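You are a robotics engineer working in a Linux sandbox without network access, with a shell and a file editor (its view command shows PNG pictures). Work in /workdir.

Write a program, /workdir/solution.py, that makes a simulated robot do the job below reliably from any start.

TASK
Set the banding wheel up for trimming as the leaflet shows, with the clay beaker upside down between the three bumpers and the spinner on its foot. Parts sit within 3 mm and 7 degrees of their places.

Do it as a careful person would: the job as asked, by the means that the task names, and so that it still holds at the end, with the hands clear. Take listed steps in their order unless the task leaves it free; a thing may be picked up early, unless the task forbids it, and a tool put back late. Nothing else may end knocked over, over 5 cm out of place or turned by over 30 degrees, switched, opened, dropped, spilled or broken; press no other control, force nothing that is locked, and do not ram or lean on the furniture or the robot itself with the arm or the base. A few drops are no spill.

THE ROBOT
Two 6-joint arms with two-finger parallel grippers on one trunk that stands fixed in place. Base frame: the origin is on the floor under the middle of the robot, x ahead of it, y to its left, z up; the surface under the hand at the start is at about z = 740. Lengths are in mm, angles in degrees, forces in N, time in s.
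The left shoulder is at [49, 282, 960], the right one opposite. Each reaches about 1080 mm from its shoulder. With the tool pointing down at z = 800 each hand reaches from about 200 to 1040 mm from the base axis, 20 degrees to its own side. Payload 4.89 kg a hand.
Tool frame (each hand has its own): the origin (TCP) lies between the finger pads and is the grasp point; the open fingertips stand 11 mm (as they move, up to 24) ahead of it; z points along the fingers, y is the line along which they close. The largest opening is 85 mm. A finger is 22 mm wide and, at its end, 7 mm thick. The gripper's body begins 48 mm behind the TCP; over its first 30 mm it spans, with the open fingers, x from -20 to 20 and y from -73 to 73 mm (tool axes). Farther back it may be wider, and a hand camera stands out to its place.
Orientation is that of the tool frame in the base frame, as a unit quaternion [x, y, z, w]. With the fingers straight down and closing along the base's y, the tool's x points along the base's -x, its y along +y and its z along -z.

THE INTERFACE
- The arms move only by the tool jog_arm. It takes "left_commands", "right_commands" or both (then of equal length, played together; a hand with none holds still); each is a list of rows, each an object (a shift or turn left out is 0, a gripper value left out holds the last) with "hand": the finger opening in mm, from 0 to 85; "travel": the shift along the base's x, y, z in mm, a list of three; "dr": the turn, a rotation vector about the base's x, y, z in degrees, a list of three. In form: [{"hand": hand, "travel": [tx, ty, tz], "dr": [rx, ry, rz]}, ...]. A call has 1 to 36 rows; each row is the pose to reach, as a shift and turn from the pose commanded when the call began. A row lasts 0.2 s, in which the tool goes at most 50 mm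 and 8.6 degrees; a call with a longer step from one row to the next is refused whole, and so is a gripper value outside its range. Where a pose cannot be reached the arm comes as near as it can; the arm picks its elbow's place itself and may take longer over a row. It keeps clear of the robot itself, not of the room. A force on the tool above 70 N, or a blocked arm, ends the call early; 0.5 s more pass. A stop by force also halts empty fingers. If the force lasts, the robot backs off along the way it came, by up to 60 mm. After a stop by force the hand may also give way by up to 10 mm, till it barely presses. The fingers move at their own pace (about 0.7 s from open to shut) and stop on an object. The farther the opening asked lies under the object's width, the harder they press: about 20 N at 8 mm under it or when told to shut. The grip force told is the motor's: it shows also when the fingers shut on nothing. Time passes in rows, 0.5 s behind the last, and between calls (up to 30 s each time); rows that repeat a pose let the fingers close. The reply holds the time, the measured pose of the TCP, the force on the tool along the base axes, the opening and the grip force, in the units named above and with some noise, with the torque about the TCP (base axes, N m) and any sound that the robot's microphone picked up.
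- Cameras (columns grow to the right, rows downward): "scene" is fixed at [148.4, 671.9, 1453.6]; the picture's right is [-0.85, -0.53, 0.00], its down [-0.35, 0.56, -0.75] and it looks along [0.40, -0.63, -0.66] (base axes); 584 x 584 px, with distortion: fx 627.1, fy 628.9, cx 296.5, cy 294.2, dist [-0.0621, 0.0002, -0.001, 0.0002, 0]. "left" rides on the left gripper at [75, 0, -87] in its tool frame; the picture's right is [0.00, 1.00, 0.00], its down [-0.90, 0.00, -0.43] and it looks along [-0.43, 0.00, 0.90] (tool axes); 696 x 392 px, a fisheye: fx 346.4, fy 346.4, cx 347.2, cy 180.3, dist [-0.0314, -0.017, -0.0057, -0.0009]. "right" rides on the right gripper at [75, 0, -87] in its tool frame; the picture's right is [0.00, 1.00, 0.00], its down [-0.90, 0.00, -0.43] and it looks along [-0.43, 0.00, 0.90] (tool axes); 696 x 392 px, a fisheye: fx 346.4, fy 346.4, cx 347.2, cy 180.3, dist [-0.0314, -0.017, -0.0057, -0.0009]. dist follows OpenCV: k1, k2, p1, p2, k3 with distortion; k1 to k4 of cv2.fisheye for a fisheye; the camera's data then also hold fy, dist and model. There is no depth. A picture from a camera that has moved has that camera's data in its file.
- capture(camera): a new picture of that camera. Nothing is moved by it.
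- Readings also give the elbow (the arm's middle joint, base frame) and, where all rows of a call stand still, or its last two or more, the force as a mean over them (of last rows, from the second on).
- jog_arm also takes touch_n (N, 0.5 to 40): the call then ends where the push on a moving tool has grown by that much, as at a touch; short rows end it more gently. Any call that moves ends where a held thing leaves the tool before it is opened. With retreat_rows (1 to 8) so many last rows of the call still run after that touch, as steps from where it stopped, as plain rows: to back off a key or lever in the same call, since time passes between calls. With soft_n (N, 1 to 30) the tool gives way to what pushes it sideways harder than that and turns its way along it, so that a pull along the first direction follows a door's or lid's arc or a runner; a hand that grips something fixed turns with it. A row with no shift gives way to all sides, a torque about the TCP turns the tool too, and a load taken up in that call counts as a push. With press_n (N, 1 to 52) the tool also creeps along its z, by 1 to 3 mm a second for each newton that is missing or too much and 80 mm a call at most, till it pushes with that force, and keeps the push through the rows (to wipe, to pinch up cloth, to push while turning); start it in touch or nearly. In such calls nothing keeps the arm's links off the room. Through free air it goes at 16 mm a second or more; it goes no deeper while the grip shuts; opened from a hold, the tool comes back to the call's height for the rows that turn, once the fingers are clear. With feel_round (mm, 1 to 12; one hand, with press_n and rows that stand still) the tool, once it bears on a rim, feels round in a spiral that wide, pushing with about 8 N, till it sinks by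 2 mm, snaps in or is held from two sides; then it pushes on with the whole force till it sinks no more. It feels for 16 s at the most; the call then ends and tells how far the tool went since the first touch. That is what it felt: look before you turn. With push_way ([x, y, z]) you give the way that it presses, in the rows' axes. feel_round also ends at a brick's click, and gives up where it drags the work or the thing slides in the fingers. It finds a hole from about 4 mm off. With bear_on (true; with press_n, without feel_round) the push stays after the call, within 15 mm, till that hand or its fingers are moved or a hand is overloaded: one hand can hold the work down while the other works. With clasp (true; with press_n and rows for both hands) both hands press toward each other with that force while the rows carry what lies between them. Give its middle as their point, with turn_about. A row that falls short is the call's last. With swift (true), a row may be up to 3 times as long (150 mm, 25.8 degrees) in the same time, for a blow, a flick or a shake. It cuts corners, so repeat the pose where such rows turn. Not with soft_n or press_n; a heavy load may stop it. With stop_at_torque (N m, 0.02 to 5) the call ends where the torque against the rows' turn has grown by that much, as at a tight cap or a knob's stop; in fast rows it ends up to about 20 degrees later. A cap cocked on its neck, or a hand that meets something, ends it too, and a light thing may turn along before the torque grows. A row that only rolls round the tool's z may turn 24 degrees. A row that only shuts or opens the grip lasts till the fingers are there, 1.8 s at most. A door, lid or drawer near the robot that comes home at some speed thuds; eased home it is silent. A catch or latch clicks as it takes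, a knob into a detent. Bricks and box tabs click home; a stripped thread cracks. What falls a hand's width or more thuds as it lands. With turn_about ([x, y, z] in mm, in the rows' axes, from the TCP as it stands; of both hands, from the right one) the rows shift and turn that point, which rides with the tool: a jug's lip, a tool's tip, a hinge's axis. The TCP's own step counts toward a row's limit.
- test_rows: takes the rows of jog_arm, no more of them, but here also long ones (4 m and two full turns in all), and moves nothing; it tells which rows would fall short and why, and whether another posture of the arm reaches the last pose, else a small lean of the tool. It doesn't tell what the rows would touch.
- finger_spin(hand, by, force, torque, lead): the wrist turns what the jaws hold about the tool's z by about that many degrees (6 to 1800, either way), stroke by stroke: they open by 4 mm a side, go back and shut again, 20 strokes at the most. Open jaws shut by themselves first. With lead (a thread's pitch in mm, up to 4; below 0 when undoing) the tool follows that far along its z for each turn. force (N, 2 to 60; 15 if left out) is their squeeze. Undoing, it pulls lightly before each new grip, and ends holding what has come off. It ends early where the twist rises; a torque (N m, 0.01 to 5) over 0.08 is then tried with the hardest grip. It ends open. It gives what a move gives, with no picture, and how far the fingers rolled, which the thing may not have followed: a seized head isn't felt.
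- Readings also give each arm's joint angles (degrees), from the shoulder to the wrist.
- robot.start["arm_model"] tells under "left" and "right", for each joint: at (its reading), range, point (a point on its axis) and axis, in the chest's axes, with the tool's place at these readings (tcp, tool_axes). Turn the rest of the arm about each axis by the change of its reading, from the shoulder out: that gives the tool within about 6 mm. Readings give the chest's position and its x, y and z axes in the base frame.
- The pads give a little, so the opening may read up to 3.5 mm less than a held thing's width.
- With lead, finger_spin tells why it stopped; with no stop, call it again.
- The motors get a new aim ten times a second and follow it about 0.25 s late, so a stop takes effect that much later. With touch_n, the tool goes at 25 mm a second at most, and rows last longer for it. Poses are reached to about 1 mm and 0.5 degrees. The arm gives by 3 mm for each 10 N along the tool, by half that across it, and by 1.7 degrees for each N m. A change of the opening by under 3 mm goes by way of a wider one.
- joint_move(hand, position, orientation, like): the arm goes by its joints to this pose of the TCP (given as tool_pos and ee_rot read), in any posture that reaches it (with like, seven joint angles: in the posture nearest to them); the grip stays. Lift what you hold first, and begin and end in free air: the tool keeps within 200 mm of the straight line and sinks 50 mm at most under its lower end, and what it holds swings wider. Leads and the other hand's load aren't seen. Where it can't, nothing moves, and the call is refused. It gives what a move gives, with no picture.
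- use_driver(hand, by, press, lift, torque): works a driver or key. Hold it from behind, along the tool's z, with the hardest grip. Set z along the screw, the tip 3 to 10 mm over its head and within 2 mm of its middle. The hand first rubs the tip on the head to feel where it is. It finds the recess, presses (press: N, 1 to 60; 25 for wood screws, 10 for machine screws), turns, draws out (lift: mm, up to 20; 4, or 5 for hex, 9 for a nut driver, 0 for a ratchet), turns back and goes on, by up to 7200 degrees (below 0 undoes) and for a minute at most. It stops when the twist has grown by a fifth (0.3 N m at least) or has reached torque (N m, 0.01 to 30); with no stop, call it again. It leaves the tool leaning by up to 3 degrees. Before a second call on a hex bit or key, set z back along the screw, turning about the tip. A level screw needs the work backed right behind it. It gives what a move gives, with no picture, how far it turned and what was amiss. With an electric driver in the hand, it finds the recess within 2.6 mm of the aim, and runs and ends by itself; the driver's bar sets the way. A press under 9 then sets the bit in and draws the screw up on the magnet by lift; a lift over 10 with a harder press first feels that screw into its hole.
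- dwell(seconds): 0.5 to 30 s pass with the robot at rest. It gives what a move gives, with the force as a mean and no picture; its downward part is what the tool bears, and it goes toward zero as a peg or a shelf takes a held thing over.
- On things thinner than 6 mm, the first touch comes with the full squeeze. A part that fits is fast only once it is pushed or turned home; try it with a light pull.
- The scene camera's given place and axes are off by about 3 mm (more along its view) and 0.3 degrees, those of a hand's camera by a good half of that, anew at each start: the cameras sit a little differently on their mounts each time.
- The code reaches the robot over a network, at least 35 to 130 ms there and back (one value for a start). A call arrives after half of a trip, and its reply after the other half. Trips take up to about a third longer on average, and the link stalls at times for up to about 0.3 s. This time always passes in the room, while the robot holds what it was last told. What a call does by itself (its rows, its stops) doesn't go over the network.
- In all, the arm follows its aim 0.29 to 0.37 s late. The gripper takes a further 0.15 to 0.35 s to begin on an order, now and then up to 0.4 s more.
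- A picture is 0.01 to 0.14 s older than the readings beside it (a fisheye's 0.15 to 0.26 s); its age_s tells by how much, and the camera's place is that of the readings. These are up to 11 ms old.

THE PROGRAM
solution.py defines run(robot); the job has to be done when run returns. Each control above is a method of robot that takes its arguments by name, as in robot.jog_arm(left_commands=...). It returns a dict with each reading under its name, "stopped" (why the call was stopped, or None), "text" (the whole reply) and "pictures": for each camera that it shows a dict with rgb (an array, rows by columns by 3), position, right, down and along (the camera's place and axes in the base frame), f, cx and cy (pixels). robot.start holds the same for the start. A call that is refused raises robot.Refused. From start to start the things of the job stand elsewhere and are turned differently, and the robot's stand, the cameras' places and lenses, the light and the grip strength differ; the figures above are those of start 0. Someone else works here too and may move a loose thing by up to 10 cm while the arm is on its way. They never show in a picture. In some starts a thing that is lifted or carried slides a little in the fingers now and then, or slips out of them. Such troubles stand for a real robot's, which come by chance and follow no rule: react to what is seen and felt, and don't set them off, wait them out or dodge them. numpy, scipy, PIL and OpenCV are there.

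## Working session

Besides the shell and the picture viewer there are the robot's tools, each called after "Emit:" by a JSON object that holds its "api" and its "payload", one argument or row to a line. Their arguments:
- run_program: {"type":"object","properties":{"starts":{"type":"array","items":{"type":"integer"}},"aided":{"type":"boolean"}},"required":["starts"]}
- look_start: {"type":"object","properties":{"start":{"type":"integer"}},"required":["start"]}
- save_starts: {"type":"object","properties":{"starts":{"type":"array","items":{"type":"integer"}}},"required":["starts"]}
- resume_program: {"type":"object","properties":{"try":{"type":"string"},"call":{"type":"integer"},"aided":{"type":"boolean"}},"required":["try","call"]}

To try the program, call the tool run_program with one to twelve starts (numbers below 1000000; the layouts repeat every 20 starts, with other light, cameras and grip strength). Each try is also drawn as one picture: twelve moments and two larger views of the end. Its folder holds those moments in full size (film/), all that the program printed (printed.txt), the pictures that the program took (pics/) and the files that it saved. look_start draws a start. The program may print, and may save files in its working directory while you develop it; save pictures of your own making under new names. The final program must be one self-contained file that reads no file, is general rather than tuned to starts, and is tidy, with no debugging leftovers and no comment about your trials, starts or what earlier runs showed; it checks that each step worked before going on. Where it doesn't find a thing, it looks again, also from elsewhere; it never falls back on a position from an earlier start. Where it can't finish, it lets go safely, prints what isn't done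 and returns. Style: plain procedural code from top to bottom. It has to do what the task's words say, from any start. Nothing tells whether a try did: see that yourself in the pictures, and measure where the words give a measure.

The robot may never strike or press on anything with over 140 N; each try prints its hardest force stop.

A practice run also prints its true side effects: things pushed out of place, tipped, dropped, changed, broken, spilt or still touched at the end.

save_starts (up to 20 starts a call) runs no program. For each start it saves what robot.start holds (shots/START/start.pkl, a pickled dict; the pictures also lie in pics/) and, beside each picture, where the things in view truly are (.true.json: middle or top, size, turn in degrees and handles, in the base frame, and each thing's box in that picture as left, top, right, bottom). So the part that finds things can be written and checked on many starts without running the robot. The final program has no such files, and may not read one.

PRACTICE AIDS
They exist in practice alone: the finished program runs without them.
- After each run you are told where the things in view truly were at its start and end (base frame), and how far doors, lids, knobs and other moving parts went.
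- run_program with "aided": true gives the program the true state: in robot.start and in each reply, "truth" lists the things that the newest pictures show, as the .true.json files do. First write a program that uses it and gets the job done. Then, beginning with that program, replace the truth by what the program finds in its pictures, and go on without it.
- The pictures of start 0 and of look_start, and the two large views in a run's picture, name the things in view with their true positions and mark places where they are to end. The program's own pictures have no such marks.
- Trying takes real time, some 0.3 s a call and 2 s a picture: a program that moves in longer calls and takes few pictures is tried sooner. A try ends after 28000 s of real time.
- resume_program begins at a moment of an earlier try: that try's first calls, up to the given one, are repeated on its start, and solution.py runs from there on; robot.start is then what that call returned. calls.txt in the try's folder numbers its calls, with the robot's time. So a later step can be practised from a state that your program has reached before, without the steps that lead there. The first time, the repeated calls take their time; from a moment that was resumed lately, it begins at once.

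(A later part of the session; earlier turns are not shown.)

View /tmp/a.png

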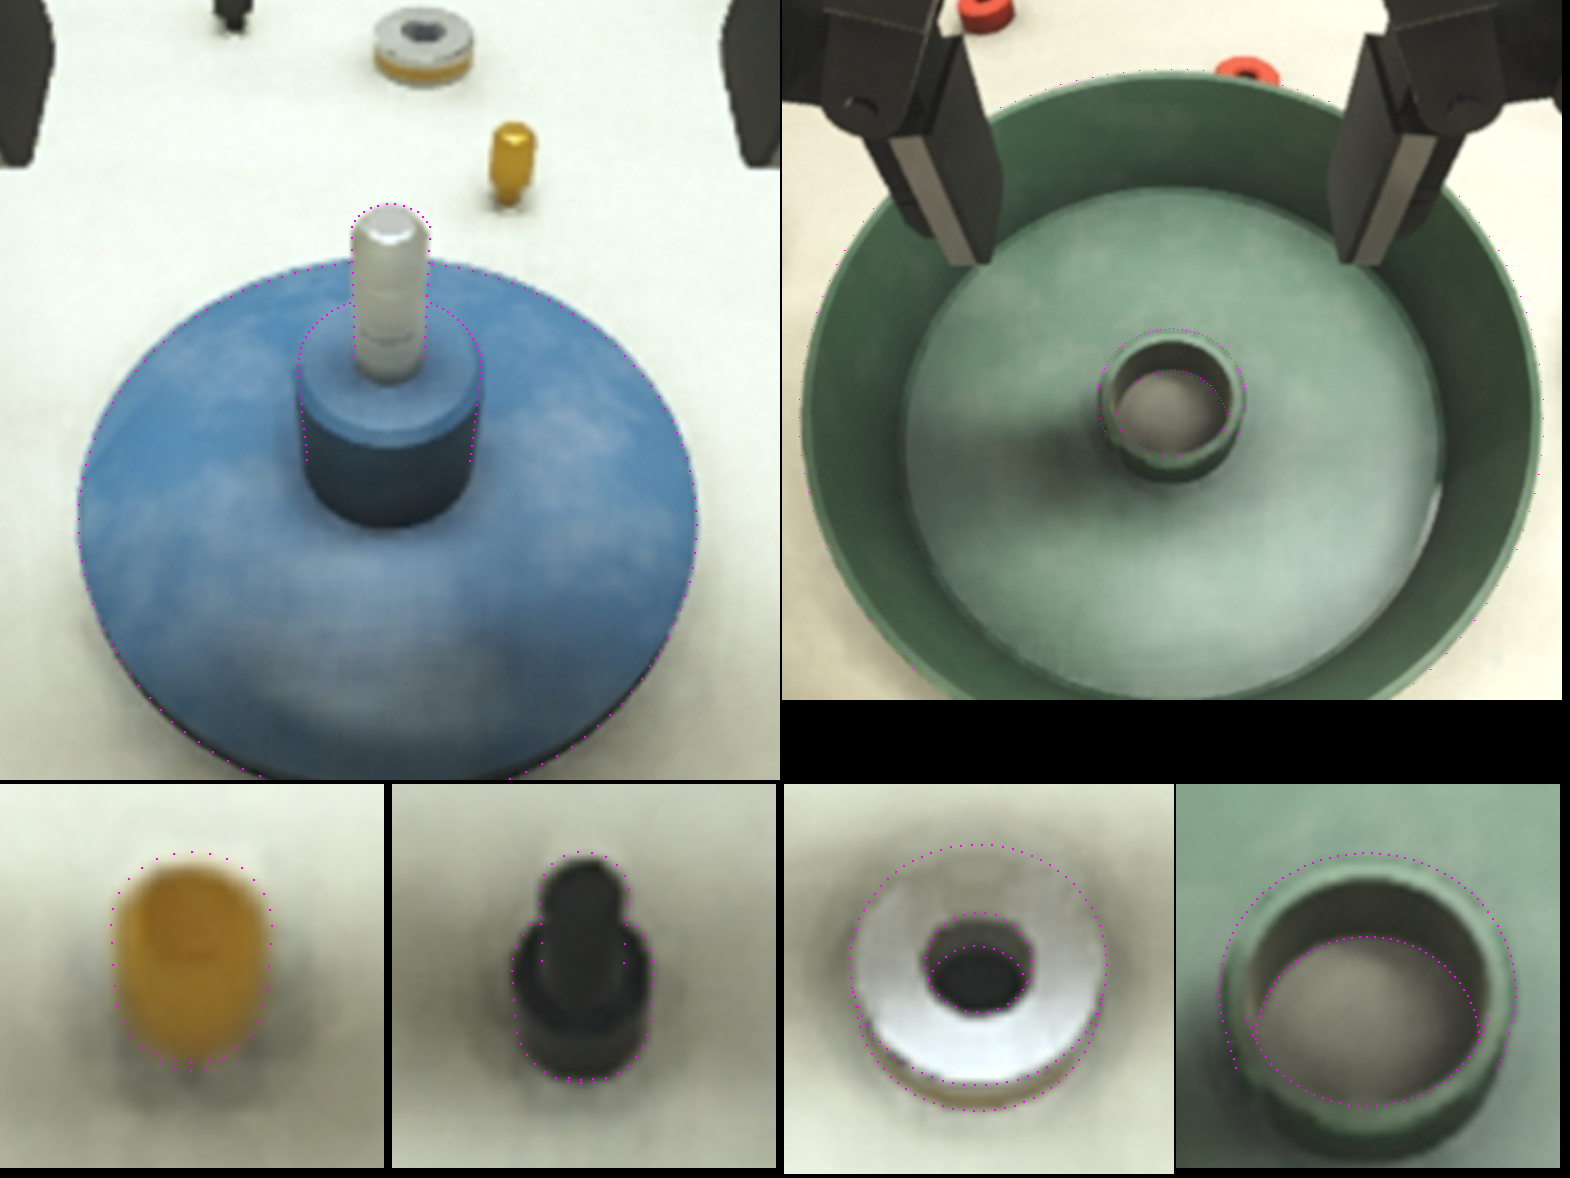

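```bash
cd /workdir; ls; ls src dev runs; wc -l src/* dev/*.py
```

```text
dev
pics
runs
shots
solution.py
src
start0
dev:
bundle.pkl
bundle.py
cal.pkl
cal.py
data.py
geo.py
lib.py
mont.py
zoom.py

runs:
002_start4
003_start4
004_start4
005_start2
006_start4
007_start4
008_start4
009_start2
009_start5
009_start7
009_start8
010_start0
010_start14
010_start15
010_start16
010_start17
010_start18
010_start19
010_start3
010_start6
010_start9

src:
a_models.py
b_vision.py
  124 src/a_models.py
  213 src/b_vision.py
   93 dev/bundle.py
   24 dev/cal.py
   45 dev/data.py
   53 dev/geo.py
   50 dev/lib.py
   17 dev/mont.py
    9 dev/zoom.py
  628 total
```

```bash
cd /workdir; cat src/a_models.py; cat src/b_vision.py
```

```text
"""Set the banding wheel up for trimming, in the order of the leaflet.

Lengths are in mm and angles in degrees.  The pose of a part or of a tool is a
4 x 4 matrix; a part's origin is the middle of its foot and its z is its axis.
"""
import cv2
import numpy as np
from scipy import ndimage
from scipy.spatial.transform import Rotation

# ---------------------------------------------------------------- the parts

# Outlines (radius, height) of the turned parts, from the foot outward and up.
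PROFILE = {
    "stand": [(0, 0), (65, 0), (65, 8), (63, 10), (24, 20), (16, 20), (16, 49), (15, 50),
              (6, 50), (6, 81), (4, 83), (0, 83)],
    "pan": [(18, 0), (88, 0), (92, 4), (100, 57), (97, 57), (89, 6), (86, 3), (21.5, 3), (21.5, 24), (18, 24), (18, 0)],
    "bearing": [(6.6, 0), (16, 0), (16, 12), (6.6, 12), (6.6, 0)],
    "head": [(0, 0), (20, 0), (20, 20), (75, 20), (75, 32), (0, 32)],
    "pin": [(0, 0), (3, 0), (4, 1), (4, 9), (6, 9), (6, 23), (4, 25), (0, 25)],
    "bat": [(20.5, 0), (78, 0), (78, 10), (20.5, 10), (20.5, 0)],
    "post": [(0, 0), (3, 0), (4, 1), (4, 9), (7, 9), (7, 23), (4, 23), (4, 41.5), (2.5, 43), (0, 43)],
    "bumper": [(4.5, 0), (13, 0), (14, 1), (14, 15), (13, 16), (6, 16), (4.5, 14.5), (4.5, 0)],
    "beaker": [(0, 0), (28, 0), (28, 54), (26, 60), (23, 66), (18, 66), (18, 62), (0, 62)],
    "spinner": [(0, 0), (15.5, 0), (15.5, 13), (14.5, 14), (0, 14)],
}
# Corners of the outline that show as a sharp line also where they are no silhouette.
CREASES = {"stand": [], "pan": [], "bearing": [2, 3], "head": [4], "pin": [], "bat": [2, 3], "post": [],
           "bumper": [], "beaker": [5], "spinner": []}
PIN_CIRCLE = 62.5
POST_CIRCLE = 43.0
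# Holes in the top face: (circle they lie on, angle of the first of three, radius).
HOLES = {"head": [(PIN_CIRCLE, 0, 4.3)], "bat": [(PIN_CIRCLE, 0, 6.8), (POST_CIRCLE, 60, 4.4)]}
# Arcs of the head's three windows: (radius, half of the angle that they span).
WINDOW_ARCS = [(27.5, 27), (50, 36)]

HEIGHT = {name: max(z for _, z in outline) for name, outline in PROFILE.items()}
RADIUS = {name: max(r for r, _ in outline) for name, outline in PROFILE.items()}

UP = np.array([0.0, 0.0, 1.0])
CELL = 0.25
SECTION = {}


# ---------------------------------------------------------------- geometry

def heading(angle):
    return np.array([np.cos(np.radians(angle)), np.sin(np.radians(angle)), 0.0])


def pose_at(position, turn=(0, 0, 0)):
    """Pose from a position and a rotation vector."""
    pose = np.eye(4)
    pose[:3, :3] = Rotation.from_rotvec(np.array(turn, float), degrees=True).as_matrix()
    pose[:3, 3] = position
    return pose


def upright(xy, z, yaw=0.0):
    return pose_at((xy[0], xy[1], z), (0, 0, yaw))


def shifted(pose, shift):
    return pose_at(shift) @ pose


def apply(pose, points):
    return np.asarray(points, float) @ pose[:3, :3].T + pose[:3, 3]


def inverse(pose):
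    return np.linalg.inv(pose)


def yaw_of(pose):
    return np.degrees(np.arctan2(pose[1, 0], pose[0, 0]))


def tilt_of(pose):
    return np.degrees(np.arccos(np.clip(pose[2, 2], -1, 1)))


def wrap(angle, period=360):
    return (angle + period / 2) % period - period / 2


def flat_distance(a, b):
    return float(np.hypot(a[0] - b[0], a[1] - b[1]))


def middle(name, pose):
    return apply(pose, (0, 0, HEIGHT[name] / 2))


def depth_in(name, points):
    """How deep points (in the part's frame) lie in the part; below 0 outside."""
    margin = 20
    if name not in SECTION:
        shape = (int((HEIGHT[name] + 2 * margin) / CELL), int((RADIUS[name] + margin) / CELL))
        solid = np.zeros(shape, np.uint8)
        cv2.fillPoly(solid, [np.round((np.array(PROFILE[name]) + (0, margin)) / CELL).astype(np.int32)], 1)
        SECTION[name] = CELL * (ndimage.distance_transform_edt(solid) - ndimage.distance_transform_edt(1 - solid))
    table = SECTION[name]
    row = np.clip(np.round((points[..., 2] + margin) / CELL), 0, table.shape[0] - 1).astype(int)
    col = np.clip(np.round(np.hypot(points[..., 0], points[..., 1]) / CELL), 0, table.shape[1] - 1).astype(int)
    return table[row, col]


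def fingertip(gap):
    """How far the fingertips stand ahead of the TCP at this opening."""
    return np.sqrt(57.5 ** 2 - (gap / 2 - 5.5) ** 2) - 33


def gripper_blocks(gap):
    """Convex blocks in the tool frame, each as two end faces (z, half width in x, y from, y to)."""
    tip, y = fingertip(gap), gap / 2
    blocks = []
    for faces in ([(tip, 11, y, y + 7.5), (tip - 38, 11, y, y + 14)],
                  [(tip - 35, 14, y + 3, y + 29), (tip - 56, 20, y, y + 31)],
                  [(tip - 46, 20, y + 3, y + 31), (-78, 20, 6, 64)]):
        blocks.append(faces)
        blocks.append([(z, x, -b, -a) for z, x, a, b in faces])
    blocks.append([(-48, 20, -14, 14), (-78, 30, -38, 38)])
    return blocks
# ---------------------------------------------------------------- pictures

def camera_pose(picture):
    pose = np.eye(4)
    pose[:3, :3] = np.array([picture["right"], picture["down"], picture["along"]]).T
    pose[:3, 3] = picture["position"]
    return pose


def pixels(view, points):
    """Where points given in the camera's frame show in the fisheye picture."""
    off_axis = np.hypot(points[..., 0], points[..., 1]) + 1e-9
    angle = np.arctan2(off_axis, points[..., 2])
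    radius = angle * np.polyval(view["lens"], np.minimum(angle, 1.3) ** 2)
    return view["centre"] + view["focal"] * points[..., :2] * (radius / off_axis)[..., None]


def project(view, points):
    return pixels(view, apply(inverse(view["camera"]), points))


def on_plane(view, uv, z):
    """The points at height z that these pixels show."""
    xy = (np.asarray(uv, float) - view["centre"]) / view["focal"]
    radius = np.hypot(xy[..., 0], xy[..., 1])[..., None] + 1e-9
    angle = radius
    for _ in range(12):
        angle = radius / np.polyval(view["lens"], np.minimum(angle, 1.3) ** 2)
    ray = np.concatenate([np.sin(angle) * xy / radius, np.cos(angle)], -1) @ view["camera"][:3, :3].T
    eye = view["camera"][:3, 3]
    return eye + ray * ((z - eye[2]) / np.minimum(ray[..., 2:], -1e-3))


def sample(image, uv):
    """Values of an image at pixel positions of any shape."""
    flat = uv.reshape(-1, 2).astype(np.float32)
    count = len(flat)
    flat = np.pad(flat, ((0, -count % 256 + 256), (0, 0))).reshape(-1, 256, 2)
    values = cv2.remap(image, flat, None, cv2.INTER_LINEAR)
    return values.reshape((-1,) + image.shape[2:])[:count].reshape(uv.shape[:-1] + image.shape[2:])


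def make_view(picture, tool, gap, mount):
    """A picture with its corrected camera and a mask of what the gripper leaves clear."""
    rgb = picture["rgb"].astype(np.float32)
    view = {"camera": camera_pose(picture) @ mount, "tool": tool, "gap": gap,
            "centre": np.array([picture["cx"], picture["cy"]]),
            "focal": np.array([picture["f"], picture["fy"]]),
            "lens": list(picture["dist"])[::-1] + [1.0]}
    rows, cols = np.indices(rgb.shape[:2])
    clear = (np.hypot(cols - picture["cx"], rows - picture["cy"]) < 0.985 * picture["f"]).astype(np.uint8)
    clear[:3], clear[-3:] = 0, 0
    for faces in gripper_blocks(gap):
        corners = [(sx * x, y, z) for z, x, a, b in faces for sx in (-1, 1) for y in (a, b)]
        uv = project(view, apply(tool, corners))
        cv2.fillConvexPoly(clear, cv2.convexHull(np.round(uv).astype(np.int32)), 0)
    view["clear"] = cv2.erode(clear, np.ones((5, 5), np.uint8)).astype(np.float32)
    level = np.percentile(rgb[view["clear"] > 0].max(1), 75)
    view["rgb"] = rgb
    view["smooth"] = cv2.GaussianBlur(rgb, (0, 0), 0.7) / max(level, 30)
    return view


# ---------------------------------------------------------------- edges of a part

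def arc(radius, z, angles, centre=(0, 0)):
    """Points of a level circle with their tangents."""
    cos, sin = np.cos(angles), np.sin(angles)
    return np.stack([centre[0] + radius * cos, centre[1] + radius * sin, np.full_like(cos, z),
                     -sin, cos, np.zeros_like(cos)], -1)


def edge_lines(name, eye, spacing):
    """Points and tangents of the edges that face an eye, all in the part's frame."""
    outline = np.array(PROFILE[name], float)
    steps = np.diff(outline, axis=0)
    normals = steps[:, ::-1] * (1, -1)
    eye_radius, eye_angle = np.hypot(eye[0], eye[1]) + 1e-9, np.arctan2(eye[1], eye[0])
    lines = []
    for i, (r, z) in enumerate(outline[:-1]):
        before, after = normals[i - 1], normals[i]
        if r > 0 and before[0] * after[1] - before[1] * after[0] > 0:
            angles = eye_angle + np.linspace(0, 2 * np.pi, int(np.clip(6.3 * r / spacing, 16, 120)), endpoint=False)
            sight = np.stack([eye_radius * np.cos(angles - eye_angle) - r, np.full_like(angles, eye[2] - z)], -1)
            facing = (sight @ before > 0).astype(int) + (sight @ after > 0)
            lines.append(arc(r, z, angles[(facing == 1) | ((facing == 2) & (i in CREASES[name]))]))
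        if after[0] > 0:
            cosine = (r - after[1] * (eye[2] - z) / after[0]) / eye_radius
            if abs(cosine) < 1:
                count = max(1, int(np.hypot(*steps[i]) * np.sqrt(1 - cosine ** 2) * eye_radius / np.linalg.norm(eye) / spacing))
                along = outline[i] + steps[i] * ((np.arange(count) + 0.5) / count)[:, None]
                for side in (-1, 1):
                    out = heading(np.degrees(eye_angle + side * np.arccos(cosine)))
                    points = along[:, :1] * out + along[:, 1:] * UP
                    lines.append(np.hstack([points, np.tile(steps[i, 0] * out + steps[i, 1] * UP, (count, 1))]))
    for third in (0, 120, 240):
        for circle, angle, radius in HOLES.get(name, []):
            lines.append(arc(radius, HEIGHT[name], np.linspace(0, 2 * np.pi, 20, endpoint=False),
                             circle * heading(angle + third)))
        if name == "head":
            for radius, half in WINDOW_ARCS:
                lines.append(arc(radius, HEIGHT[name], np.radians(third + 60 + np.linspace(-half, half, 14))))
    return np.vstack(lines)


def visible_edges(view, name, pose, others=()):
    """The part's edge points that nothing hides: (points in its frame, pixels, normals in the picture)."""
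    eye = apply(inverse(pose), view["camera"][:3, 3])
    lines = edge_lines(name, eye, 2 * np.linalg.norm(eye) / view["focal"][0])
    points, tangents = lines[:, :3], lines[:, 3:] / np.linalg.norm(lines[:, 3:], axis=1, keepdims=True)
    sight = (eye - points) / np.linalg.norm(eye - points, axis=1, keepdims=True)
    rays = points[:, None] + sight[:, None] * np.arange(1.0, 130.0, 1.5)[:, None]
    keep = depth_in(name, rays).max(1) < 0.4
    for other, other_pose in others:
        keep &= depth_in(other, apply(inverse(other_pose) @ pose, rays[:, 1:])).max(1) < -0.6
    uv = project(view, apply(pose, points))
    along = project(view, apply(pose, points + 0.1 * tangents)) - uv
    normals = along[:, ::-1] * (1, -1) / (np.linalg.norm(along, axis=1, keepdims=True) + 1e-9)
    return points[keep], uv[keep], normals[keep]


def contrast(view, uv, normals):
    """Strength (0 to 1) of an edge that crosses these pixels with these normals."""
    a, b = sample(view["smooth"], uv + 0.8 * normals), sample(view["smooth"], uv - 0.8 * normals)
    step = np.linalg.norm(a - b, axis=-1) / np.sqrt(np.maximum(a + b, 0).mean(-1) / 2 + 0.1)
    return step, step / (step + 0.1)


def nearest_edges(view, uv, normals, reach):
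    """Offsets along the normals to the best edge within reach pixels, and how far to trust each."""
    offsets = np.arange(-reach - 1, reach + 1.01, 0.5)
    line = uv[:, None] + normals[:, None] * offsets[:, None]
    step, _ = contrast(view, line, normals[:, None])
    peak = (step[:, 1:-1] >= step[:, :-2]) & (step[:, 1:-1] > step[:, 2:])
    merit = peak * step[:, 1:-1] / (step[:, 1:-1] + 0.15) * np.exp(-0.5 * (offsets[1:-1] / reach) ** 2)
    rows, best = np.arange(len(uv)), merit.argmax(1) + 1
    low, top, high = step[rows, best - 1], step[rows, best], step[rows, best + 1]
    offset = offsets[best] + 0.25 * np.clip((high - low) / (2 * top - low - high + 1e-9), -1, 1)
    trust = np.clip((top - 0.025) / 0.08, 0, 1) * peak.any(1) * (sample(view["clear"], line[rows, best]) > 0.99)
    return offset, trust


def fit_edges(views, name, poses, spread, others=(), reaches=(4, 3, 2, 1.5, 1.5)):
    """Find the numbers x for which the part's edges lie on those of the pictures.

    poses(x, view) gives the poses of the part and of the camera; spread is how far each
    number may be expected to lie from 0.  Returns x and the share of edges that are met.
    """
    spread = np.array(spread, float)
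    x = np.zeros(len(spread))
    for reach in reaches:
        slopes, misses, trusts, seen = [], [], [], 0
        for view in views:
            pose, camera = poses(x, view)
            points, uv, normals = visible_edges(dict(view, camera=camera), name, pose, others)
            keep = sample(view["clear"], uv) > 0.99
            if keep.sum() < 6:
                continue
            points, uv, normals = points[keep], uv[keep], normals[keep]
            offset, trust = nearest_edges(view, uv, normals, reach)
            columns = []
            for nudge in 0.01 * np.eye(len(x)):
                pose, camera = poses(x + nudge, view)
                columns.append(((pixels(view, apply(inverse(camera) @ pose, points)) - uv) * normals).sum(1) / 0.01)
            slopes.append(np.stack(columns, 1))
            misses.append(offset)
            trusts.append(trust)
            seen += len(uv)
        if not seen:
            return x, 0.0
        slope, miss, trust = np.vstack(slopes), np.concatenate(misses), np.concatenate(trusts)
        change = np.zeros(len(x))
        for scale in (reach / 2, reach / 3, reach / 3):
            weight = trust / (1 + ((miss - slope @ change) / scale) ** 2)
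            change = np.linalg.solve(slope.T @ (slope * weight[:, None]) + np.diag(spread ** -2),
                                     slope.T @ (weight * miss) - x / spread ** 2)
        x = x + change
    return x, float((trust * (np.abs(miss - slope @ change) < 0.8)).sum() / seen)


def moved(pose, pivot, axes, x):
    """The pose shifted by x[:3] and turned by x[3:] about a pivot, both along the given axes."""
    return pose_at(pivot + axes @ x[:3], axes @ x[3:]) @ shifted(pose, -pivot)


def fit_pose(views, name, pose, spread, others=(), axes=np.eye(3), reaches=(4, 3, 2, 1.5, 1.5)):
    """Refine a pose; spread tells how free it is to shift along and turn about each axis."""
    free = np.array(spread) > 0
    pivot = middle(name, pose)

    def poses(x, view):
        twist = np.zeros(6)
        twist[free] = x
        return moved(pose, pivot, axes, twist), view["camera"]

    x, share = fit_edges(views, name, poses, np.array(spread)[free], others, reaches)
    return poses(x, views[0])[0], share


def best_shift(views, name, pose, reach, step, others=()):
    """The pose slid over the table to where its edges stand out most, and how much they do."""
    grid = np.arange(-reach, reach + 0.01, step)
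    shifts = np.stack(np.meshgrid(grid, grid, [0.0]), -1).reshape(-1, 3)
    total, count = np.zeros(len(shifts)), np.full(len(shifts), 10.0)
    for view in views:
        points, _, normals = visible_edges(view, name, pose, others)
        every = 1 + len(points) // 120
        uv = project(view, apply(pose, points[::every])[None] + shifts[:, None])
        clear = sample(view["clear"], uv)
        total += (contrast(view, uv, normals[::every])[1] * clear).sum(1)
        count += clear.sum(1)
    best = (total / count).argmax()
    return shifted(pose, shifts[best]), float(total[best] / count[best])
```

```bash
cd /workdir; cat dev/data.py dev/cal.py dev/bundle.py dev/zoom.py dev/lib.py
```

```text
import sys, json, glob, os, numpy as np, cv2
from PIL import Image
from scipy.spatial.transform import Rotation
class M: pass
def module(files=None):
    g={}
    for f in sorted(glob.glob('/workdir/src/*.py')): exec(compile(open(f).read(),f,'exec'),g)
    return g
G=module()
globals().update({k:v for k,v in G.items() if not k.startswith('__')})
NAMES={'wheel stand':'stand','splash pan':'pan','thrust bearing':'bearing','banding wheel head':'head','wheel bat':'bat','bat pin':'pin','centring post':'post','rubber bumper':'bumper','clay beaker':'beaker','trimming spinner':'spinner'}
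def loadpic(f):
    c=json.load(open(f[:-4]+'.json')); c['rgb']=np.array(Image.open(f).convert('RGB')); return c
def toolpose(p,q):
    T=np.eye(4); T[:3,:3]=Rotation.from_quat(q).as_matrix(); T[:3,3]=p; return T
def entries(run):
    log=json.load(open(run+'/log.json'))
    fs=[f for f in sorted(glob.glob(run+'/pics/*.png'),key=lambda f:int(os.path.basename(f).split('_')[0])) if not os.path.basename(f).startswith('000') and 'scene' not in f]
    for e,f in zip(log,fs): e['file']=f
    return log
def view_of(e,mount=None):
    v=make_view(loadpic(e['file']),toolpose(e['pos'],e['quat']),e['gap'],np.eye(4) if mount is None else mount); v['e']=e
    return v
def tpose(t):
    n=NAMES[t['name']]; c=np.array(t['centre'],float)
    if t['tilt']<10: return upright(c,round(c[2]-HEIGHT[n]/2+0.01) if abs(c[2]-HEIGHT[n]/2-740)>1 else 740,t['yaw']+90)
    return None
def draw(view,things,s=1,others=(),img=None,col=(255,0,255)):
    im=cv2.resize(view['rgb'].astype(np.uint8),None,fx=s,fy=s,interpolation=cv2.INTER_CUBIC) if img is None else img
    for n,p in things:
        _,uv,_=visible_edges(view,n,p,others)
        for u in uv[sample(view['clear'],uv)>0.99]:
            x,y=np.round((u+0.5)*s-0.5).astype(int)
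            if 0<=y<im.shape[0]-1 and 0<=x<im.shape[1]-1: im[y:y+1+(s>2),x:x+1+(s>2)]=col
    return im
def crop(view,im,P,half,s):
    u=(project(view,np.array(P))+0.5)*s; h=int(half*s)
    im=np.pad(im,((h,h),(h,h),(0,0))); x,y=np.clip(u.astype(int),0,[im.shape[1]-2*h,im.shape[0]-2*h])
    return im[y:y+2*h,x:x+2*h][::-1,::-1]
def tile(ims,cols,f='/tmp/a.png'):
    h=max(i.shape[0] for i in ims)+2; w=max(i.shape[1] for i in ims)+2
    W=np.zeros((h*((len(ims)+cols-1)//cols),w*cols,3),np.uint8)
    for k,i in enumerate(ims): W[k//cols*h:k//cols*h+i.shape[0],k%cols*w:k%cols*w+i.shape[1]]=i
    Image.fromarray(W).save(f)
RUNS=sorted(glob.glob('/workdir/runs/009_*')+glob.glob('/workdir/runs/010_*'))
from data import *
import pickle
def calibrate(views,pose,zs=0.02):
    pose,_=best_shift(views,'stand',pose,6,1)
    def poses(x,view):
        return shifted(pose,x[:3]), view['camera']@pose_at(x[3:6],x[6:9])
    x,share=fit_edges(views,'stand',poses,[10,10,zs,2,2,2,.25,.25,.25],reaches=(8,5,3,2,1.5,1.5))
    return shifted(pose,x[:3]),x[3:],share
def cal_all(zs=0.02,verbose=True):
    out={}
    for r in RUNS:
        L=entries(r); s=''
        for h in('right','left'):
            es=[e for e in L if e['tag']=='calib' and e['hand']==h]
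            t=[[t for t in e['truth'] if 'stand' in t['name']][0] for e in es]
            es=[e for e,tt in zip(es,t) if tt['centre']==t[-1]['centre']]
            p,x,sh=calibrate([view_of(e) for e in es],tpose(t[-1]),zs)
            out[r,h]=(pose_at(x[:3],x[3:]),p)
            s+=f"{np.round(p[:3,3]-tpose(t[-1])[:3,3],2)} {np.round(x,2)} {sh:.2f} | "
        if verbose: print(r[-7:],s)
    return out
if __name__=='__main__':
    np.set_printoptions(suppress=True,linewidth=200)
    pickle.dump(cal_all(float(sys.argv[1])),open('cal.pkl','wb'))
from data import *
import pickle, scipy.sparse as sp, scipy.sparse.linalg as spl
np.set_printoptions(suppress=True,linewidth=200,precision=2)
cal=pickle.load(open('cal.pkl','rb'))
G['CREASES'].update(eval(sys.argv[1]) if len(sys.argv)>1 else {})
views=[];objs={};mount={}
for r in RUNS:
    for e in entries(r):
        if e['tag']=='survey': continue
        v=view_of(e); v['cam0']=v['camera']; v['key']=(r,e['hand']); mount[v['key']]=np.zeros(6); v['objs']=[]; v['c0']=v['centre'].copy(); del v['rgb']
        for t in e['truth']:
            if t['name'] in NAMES and tpose(t) is not None:
                k=(r,NAMES[t['name']],tuple(t['centre']))
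                objs.setdefault(k,tpose(t)); v['objs'].append(k)
        v['smooth']=v['smooth'].astype(np.float16); v['clear']=v['clear'].astype(np.uint8)
        views.append(v)
idx={}
def ix(k,n):
    if k not in idx: idx[k]=(ix.n,n); ix.n+=n
    return idx[k][0]
ix.n=0
pp=np.zeros(2); P0={n:np.array(p,float) for n,p in PROFILE.items()}; O0={k:v.copy() for k,v in objs.items()}
for n in PROFILE: PROFILE[n]=np.array(PROFILE[n],float)
for it,reach in enumerate([7,5,3,2,2,1.5,1.5]):
    I=[];J=[];V=[];B=[];row=0;st={}
    for v0 in views:
        v=dict(v0,smooth=v0['smooth'].astype(np.float32),clear=v0['clear'].astype(np.float32))
        m=mount[v['key']]; v['camera']=v['cam0']@pose_at(m[:3],m[3:]); v['centre']=v['c0']+pp
        for k in v['objs']:
            n=k[1]; T=objs[k]; c=apply(inverse(v['camera']),middle(n,T))
            if np.linalg.norm(c)>(330 if RADIUS[n]>50 else 260) or c[2]<0.65*np.linalg.norm(c): continue
            if it<2 and RADIUS[n]<12: continue
            oth=[(q[1],objs[q]) for q in v['objs'] if q!=k and np.linalg.norm(objs[q][:2,3]-T[:2,3])<RADIUS[n]+RADIUS[q[1]]+50]
            pts,uv,nr=visible_edges(v,n,T,oth)
            keep=sample(v['clear'],uv)>0.99
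            if n=='pin' and T[2,3]>743: keep&=pts[:,2]>9.5
            if keep.sum()<10: continue
            pts,uv,nr=pts[keep],uv[keep],nr[keep]
            off,tr=nearest_edges(v,uv,nr,reach)
            w=np.sqrt(tr/(1+(off/(reach/2.5))**2))
            def d(T2,cam,p): return ((pixels(v,apply(inverse(cam)@T2,p))-uv)*nr).sum(1)/0.01
            rows=row+np.arange(len(uv))
            def add(col,val): I.append(rows);J.append(np.broadcast_to(col,rows.shape));V.append(val*w)
            for j in range(6):
                e=np.zeros(6);e[j]=.01; add(ix(v['key'],6)+j,d(T,v['camera']@pose_at(e[:3],e[3:]),pts))
            for j in range(2): add(ix('pp',2)+j,nr[:,j])
            for j in range(2): add(ix(k,3)+j,d(shifted(T,np.eye(3)[j]*.01),v['camera'],pts))
            add(ix(k,3)+2,d(T@pose_at((0,0,0),(0,0,.01)),v['camera'],pts))
            rz=np.stack([np.hypot(pts[:,0],pts[:,1]),pts[:,2]],1); O=PROFILE[n]
            a=O[:-1];s=np.diff(O,axis=0); t=np.clip(((rz[:,None]-a)*s).sum(2)/(s*s).sum(1),0,1); dist=np.linalg.norm(a+s*t[...,None]-rz[:,None],axis=2)
            seg=dist.argmin(1); t=t[np.arange(len(seg)),seg]; on=dist.min(1)<1e-4
            on&=~((np.abs(s[seg,1])<0.2*np.abs(s[seg,0]))&(t>1e-4)&(t<1-1e-4))
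            if n in HOLES: on&=(t<1e-4)|(t>1-1e-4)|(np.abs(s[seg,1])>2)
            rad=np.c_[pts[:,:2]/rz[:,:1],np.zeros(len(pts))]
            dr=d(T,v['camera'],pts+.01*rad); dz=d(T,v['camera'],pts+.01*UP); b=ix(n,2*len(O))
            nx=(seg+1)%(len(O)-1) if O[0,0]>0 else seg+1
            add(b+2*seg,dr*(1-t)*on); add(b+2*seg+1,dz*(1-t)*on); add(b+2*nx,dr*t*on); add(b+2*nx+1,dz*t*on)
            if n in HOLES:
                top=[i for i in range(len(O)) if O[i,0]>70][-1]; add(b+2*top+1,dz*~on)
                for q,(cir,ang,r) in enumerate(HOLES[n]):
                    C=np.array([cir*heading(ang+x) for x in(0,120,240)]); dd=pts[:,None,:2]-C[:,:2]; jj=np.linalg.norm(dd,axis=2).argmin(1); dd=dd[np.arange(len(jj)),jj]
                    isH=np.abs(np.linalg.norm(dd,axis=1)-r)<1e-4
                    add(ix((n,'h',q),2),d(T,v['camera'],pts+.01*C[jj]/cir)*isH); add(ix((n,'h',q),2)+1,d(T,v['camera'],pts+.01*np.c_[dd/r,0*jj])*isH)
                if n=='head':
                    for q,(r,_) in enumerate(WINDOW_ARCS): add(ix(('w',q),1),dr*(np.abs(rz[:,0]-r)<1e-4))
            B.append(off*w); row+=len(uv); st.setdefault(n,[]).append(np.c_[off,tr])
    A=sp.csr_matrix((np.concatenate(V),(np.concatenate(I),np.concatenate(J))),shape=(row,ix.n)); b=np.concatenate(B)
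    lam=np.zeros(ix.n); cur=np.zeros(ix.n)
    for k,(o,n) in idx.items():
        if k in mount: lam[o:o+n]=1/np.array([1.5]*3+[.15]*3)**2; cur[o:o+n]=mount[k]
        elif k in objs: lam[o:o+n]=1/.4**2; cur[o:o+2]=(objs[k]-O0[k])[:2,3]
        elif k in PROFILE: lam[o:o+n]=3 if it>1 else 1e5; cur[o:o+n]=(PROFILE[k]-P0[k]).ravel()
        else: lam[o:o+n]=1 if it>1 or k=='pp' else 1e5
    x=np.linalg.solve((A.T@A).toarray()+np.diag(lam),A.T@b-lam*cur)
    for k,(o,n) in idx.items():
        dx=x[o:o+n]
        if k in mount: mount[k]+=dx
        elif k in objs: objs[k]=shifted(objs[k],[dx[0],dx[1],0])@pose_at((0,0,0),(0,0,dx[2]))
        elif k in PROFILE:
            PROFILE[k]+=dx.reshape(-1,2)
            if P0[k][0,0]>0: PROFILE[k][-1]=PROFILE[k][0]
            else: PROFILE[k][[0,-1],0]=0; PROFILE[k][-1,1]=PROFILE[k][-2,1]; PROFILE[k][0,1]=PROFILE[k][1,1]
            if k in HOLES: HEIGHT[k]=PROFILE[k][[i for i in range(len(P0[k])) if P0[k][i,0]>70][-1],1]
        elif k=='pp': pp+=dx
        elif k[0]=='w': WINDOW_ARCS[k[1]]=(WINDOW_ARCS[k[1]][0]+dx[0],WINDOW_ARCS[k[1]][1])
        else: c,a,r=HOLES[k[0]][k[2]]; HOLES[k[0]][k[2]]=(c+dx[0],a,r+dx[1])
    SECTION.clear()
print('pp',pp,'mount mean',np.mean(list(mount.values()),0),'sd',np.std(list(mount.values()),0))
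for n in PROFILE:
    s=np.vstack(st[n]); D=np.array([(objs[k]-O0[k])[:2,3] for k in objs if k[1]==n and k in idx])
    print(n,'mad %.2f trust %.2f'%(np.median(np.abs(s[s[:,1]>.5,0])),s[:,1].mean()),'dxy',D.mean(0),D.std(0),[tuple(np.round(p,1).tolist()) for p in PROFILE[n]])
print(np.array(HOLES['head']),np.array(HOLES['bat']),np.array(WINDOW_ARCS))
pickle.dump((mount,objs,pp),open('bundle.pkl','wb'))
from data import *
import pickle
mount,objs,pp=pickle.load(open('bundle.pkl','rb'))
def z(run,sel,name,half,s,k=0,dots=True):
    r=[x for x in RUNS if x.endswith('start%d'%run)][0]
    e=[e for e in entries(r) if sel in e['tag']][k]; m=mount[r,e['hand']]; v=view_of(e,pose_at(m[:3],m[3:]))
    ks=[(r,name,tuple(t['centre'])) for t in e['truth'] if NAMES.get(t['name'])==name]
    T=min([objs[k] for k in ks if k in objs],key=lambda T:flat_distance(T[:3,3],e['pos']))
    return crop(v,draw(v,[(name,T)] if dots else [],s),middle(name,T),half,s)
import numpy as np, cv2, time
from scipy.spatial.transform import Rotation as Rot
DOWN=Rot.from_quat([0,1,0,0])
class St: pass
S=St()
def init(robot):
    S.robot=robot; S.last=robot.start
def pos(h): return np.array(S.last[h+'_tool_pos'],float)
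def rot(h): return Rot.from_quat(S.last[h+'_ee_rot'])
def yawrot(a): return Rot.from_euler('z',a,degrees=True)*DOWN
def tip(g): return 11+np.sqrt(57.5**2-(g/2-5.5)**2)-44
def say(tag,h):
    r=S.last
    print(tag,r['clock'],r[h+'_tool_pos'],r[h+'_ee_rot'],'F',r[h+'_contact_force'],'M',r[h+'_moment'],'gap',r[h+'_finger_gap'],r[h+'_finger_force'],(r['stopped'] or '')[:70], [ (k,v) for k,v in r.items() if k not in S.robot.start and 'joints allow' not in k and 'stopped' not in k and not k.startswith({'left':'right','right':'left'}[h])])
def go(h,p,r=None,hand=None,step=40,hold=2,**kw):
    r=rot(h) if r is None else r
    d=np.array(p,float)-pos(h); rv=np.degrees((r*rot(h).inv()).as_rotvec())
    n=max(1,int(np.ceil(max(np.linalg.norm(d)/step,np.linalg.norm(rv)/8))))
    rows=[]
    for i in list(range(1,n+1))+[n]*hold:
        row={'travel':[float(x) for x in d*i/n],'dr':[float(x) for x in rv*i/n]}
        if hand is not None: row['hand']=hand
        rows.append(row)
    S.last=S.robot.jog_arm(**{h+'_commands':rows},**kw)
    return S.last
def fine(h,p,r):
    for i in range(3):
        go(h,p,r)
        if np.linalg.norm(pos(h)-p)<0.25: break
def grip(h,g,n=6):
    S.last=S.robot.jog_arm(**{h+'_commands':[{'hand':g}]*n})
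def snap(h):
    r=S.robot.capture(camera=h); S.last=dict(S.last,truth=r.get('truth')); return r['pictures'][h]
def truth(name): return [t for t in S.last['truth'] if name in t['name']]
def show(name): print('   ',[(t['centre'],t['yaw'],t['tilt']) for t in truth(name)],name)
import json
LOG=[]
def look_pose(cam,target,yaw=0):
    al=np.array(target,float)-cam; al/=np.linalg.norm(al)
    rt=Rot.from_euler('z',yaw,degrees=True).apply([0,1,0]); rt=rt-al*(rt@al); rt/=np.linalg.norm(rt)
    dn=np.cross(al,rt)
    Ct=np.array([[0,1,0],[-0.903,0,-0.43],[-0.43,0,0.903]]).T
    R=Rot.from_matrix(np.array([rt,dn,al]).T@Ct.T)
    return np.array(cam,float)-R.apply([75,0,-87]),R
def shot(h,tag):
    p=snap(h)
    LOG.append(dict(tag=tag,hand=h,pos=S.last[h+'_tool_pos'],quat=S.last[h+'_ee_rot'],gap=S.last[h+'_finger_gap'],truth=S.last.get('truth'),joints=S.last[h+'_joint angles']))
    json.dump(LOG,open('log.json','w'))
def U(a): return np.array([np.cos(np.radians(a)),np.sin(np.radians(a)),0])
def at(p,z): return np.array([p[0],p[1],z],float)
```

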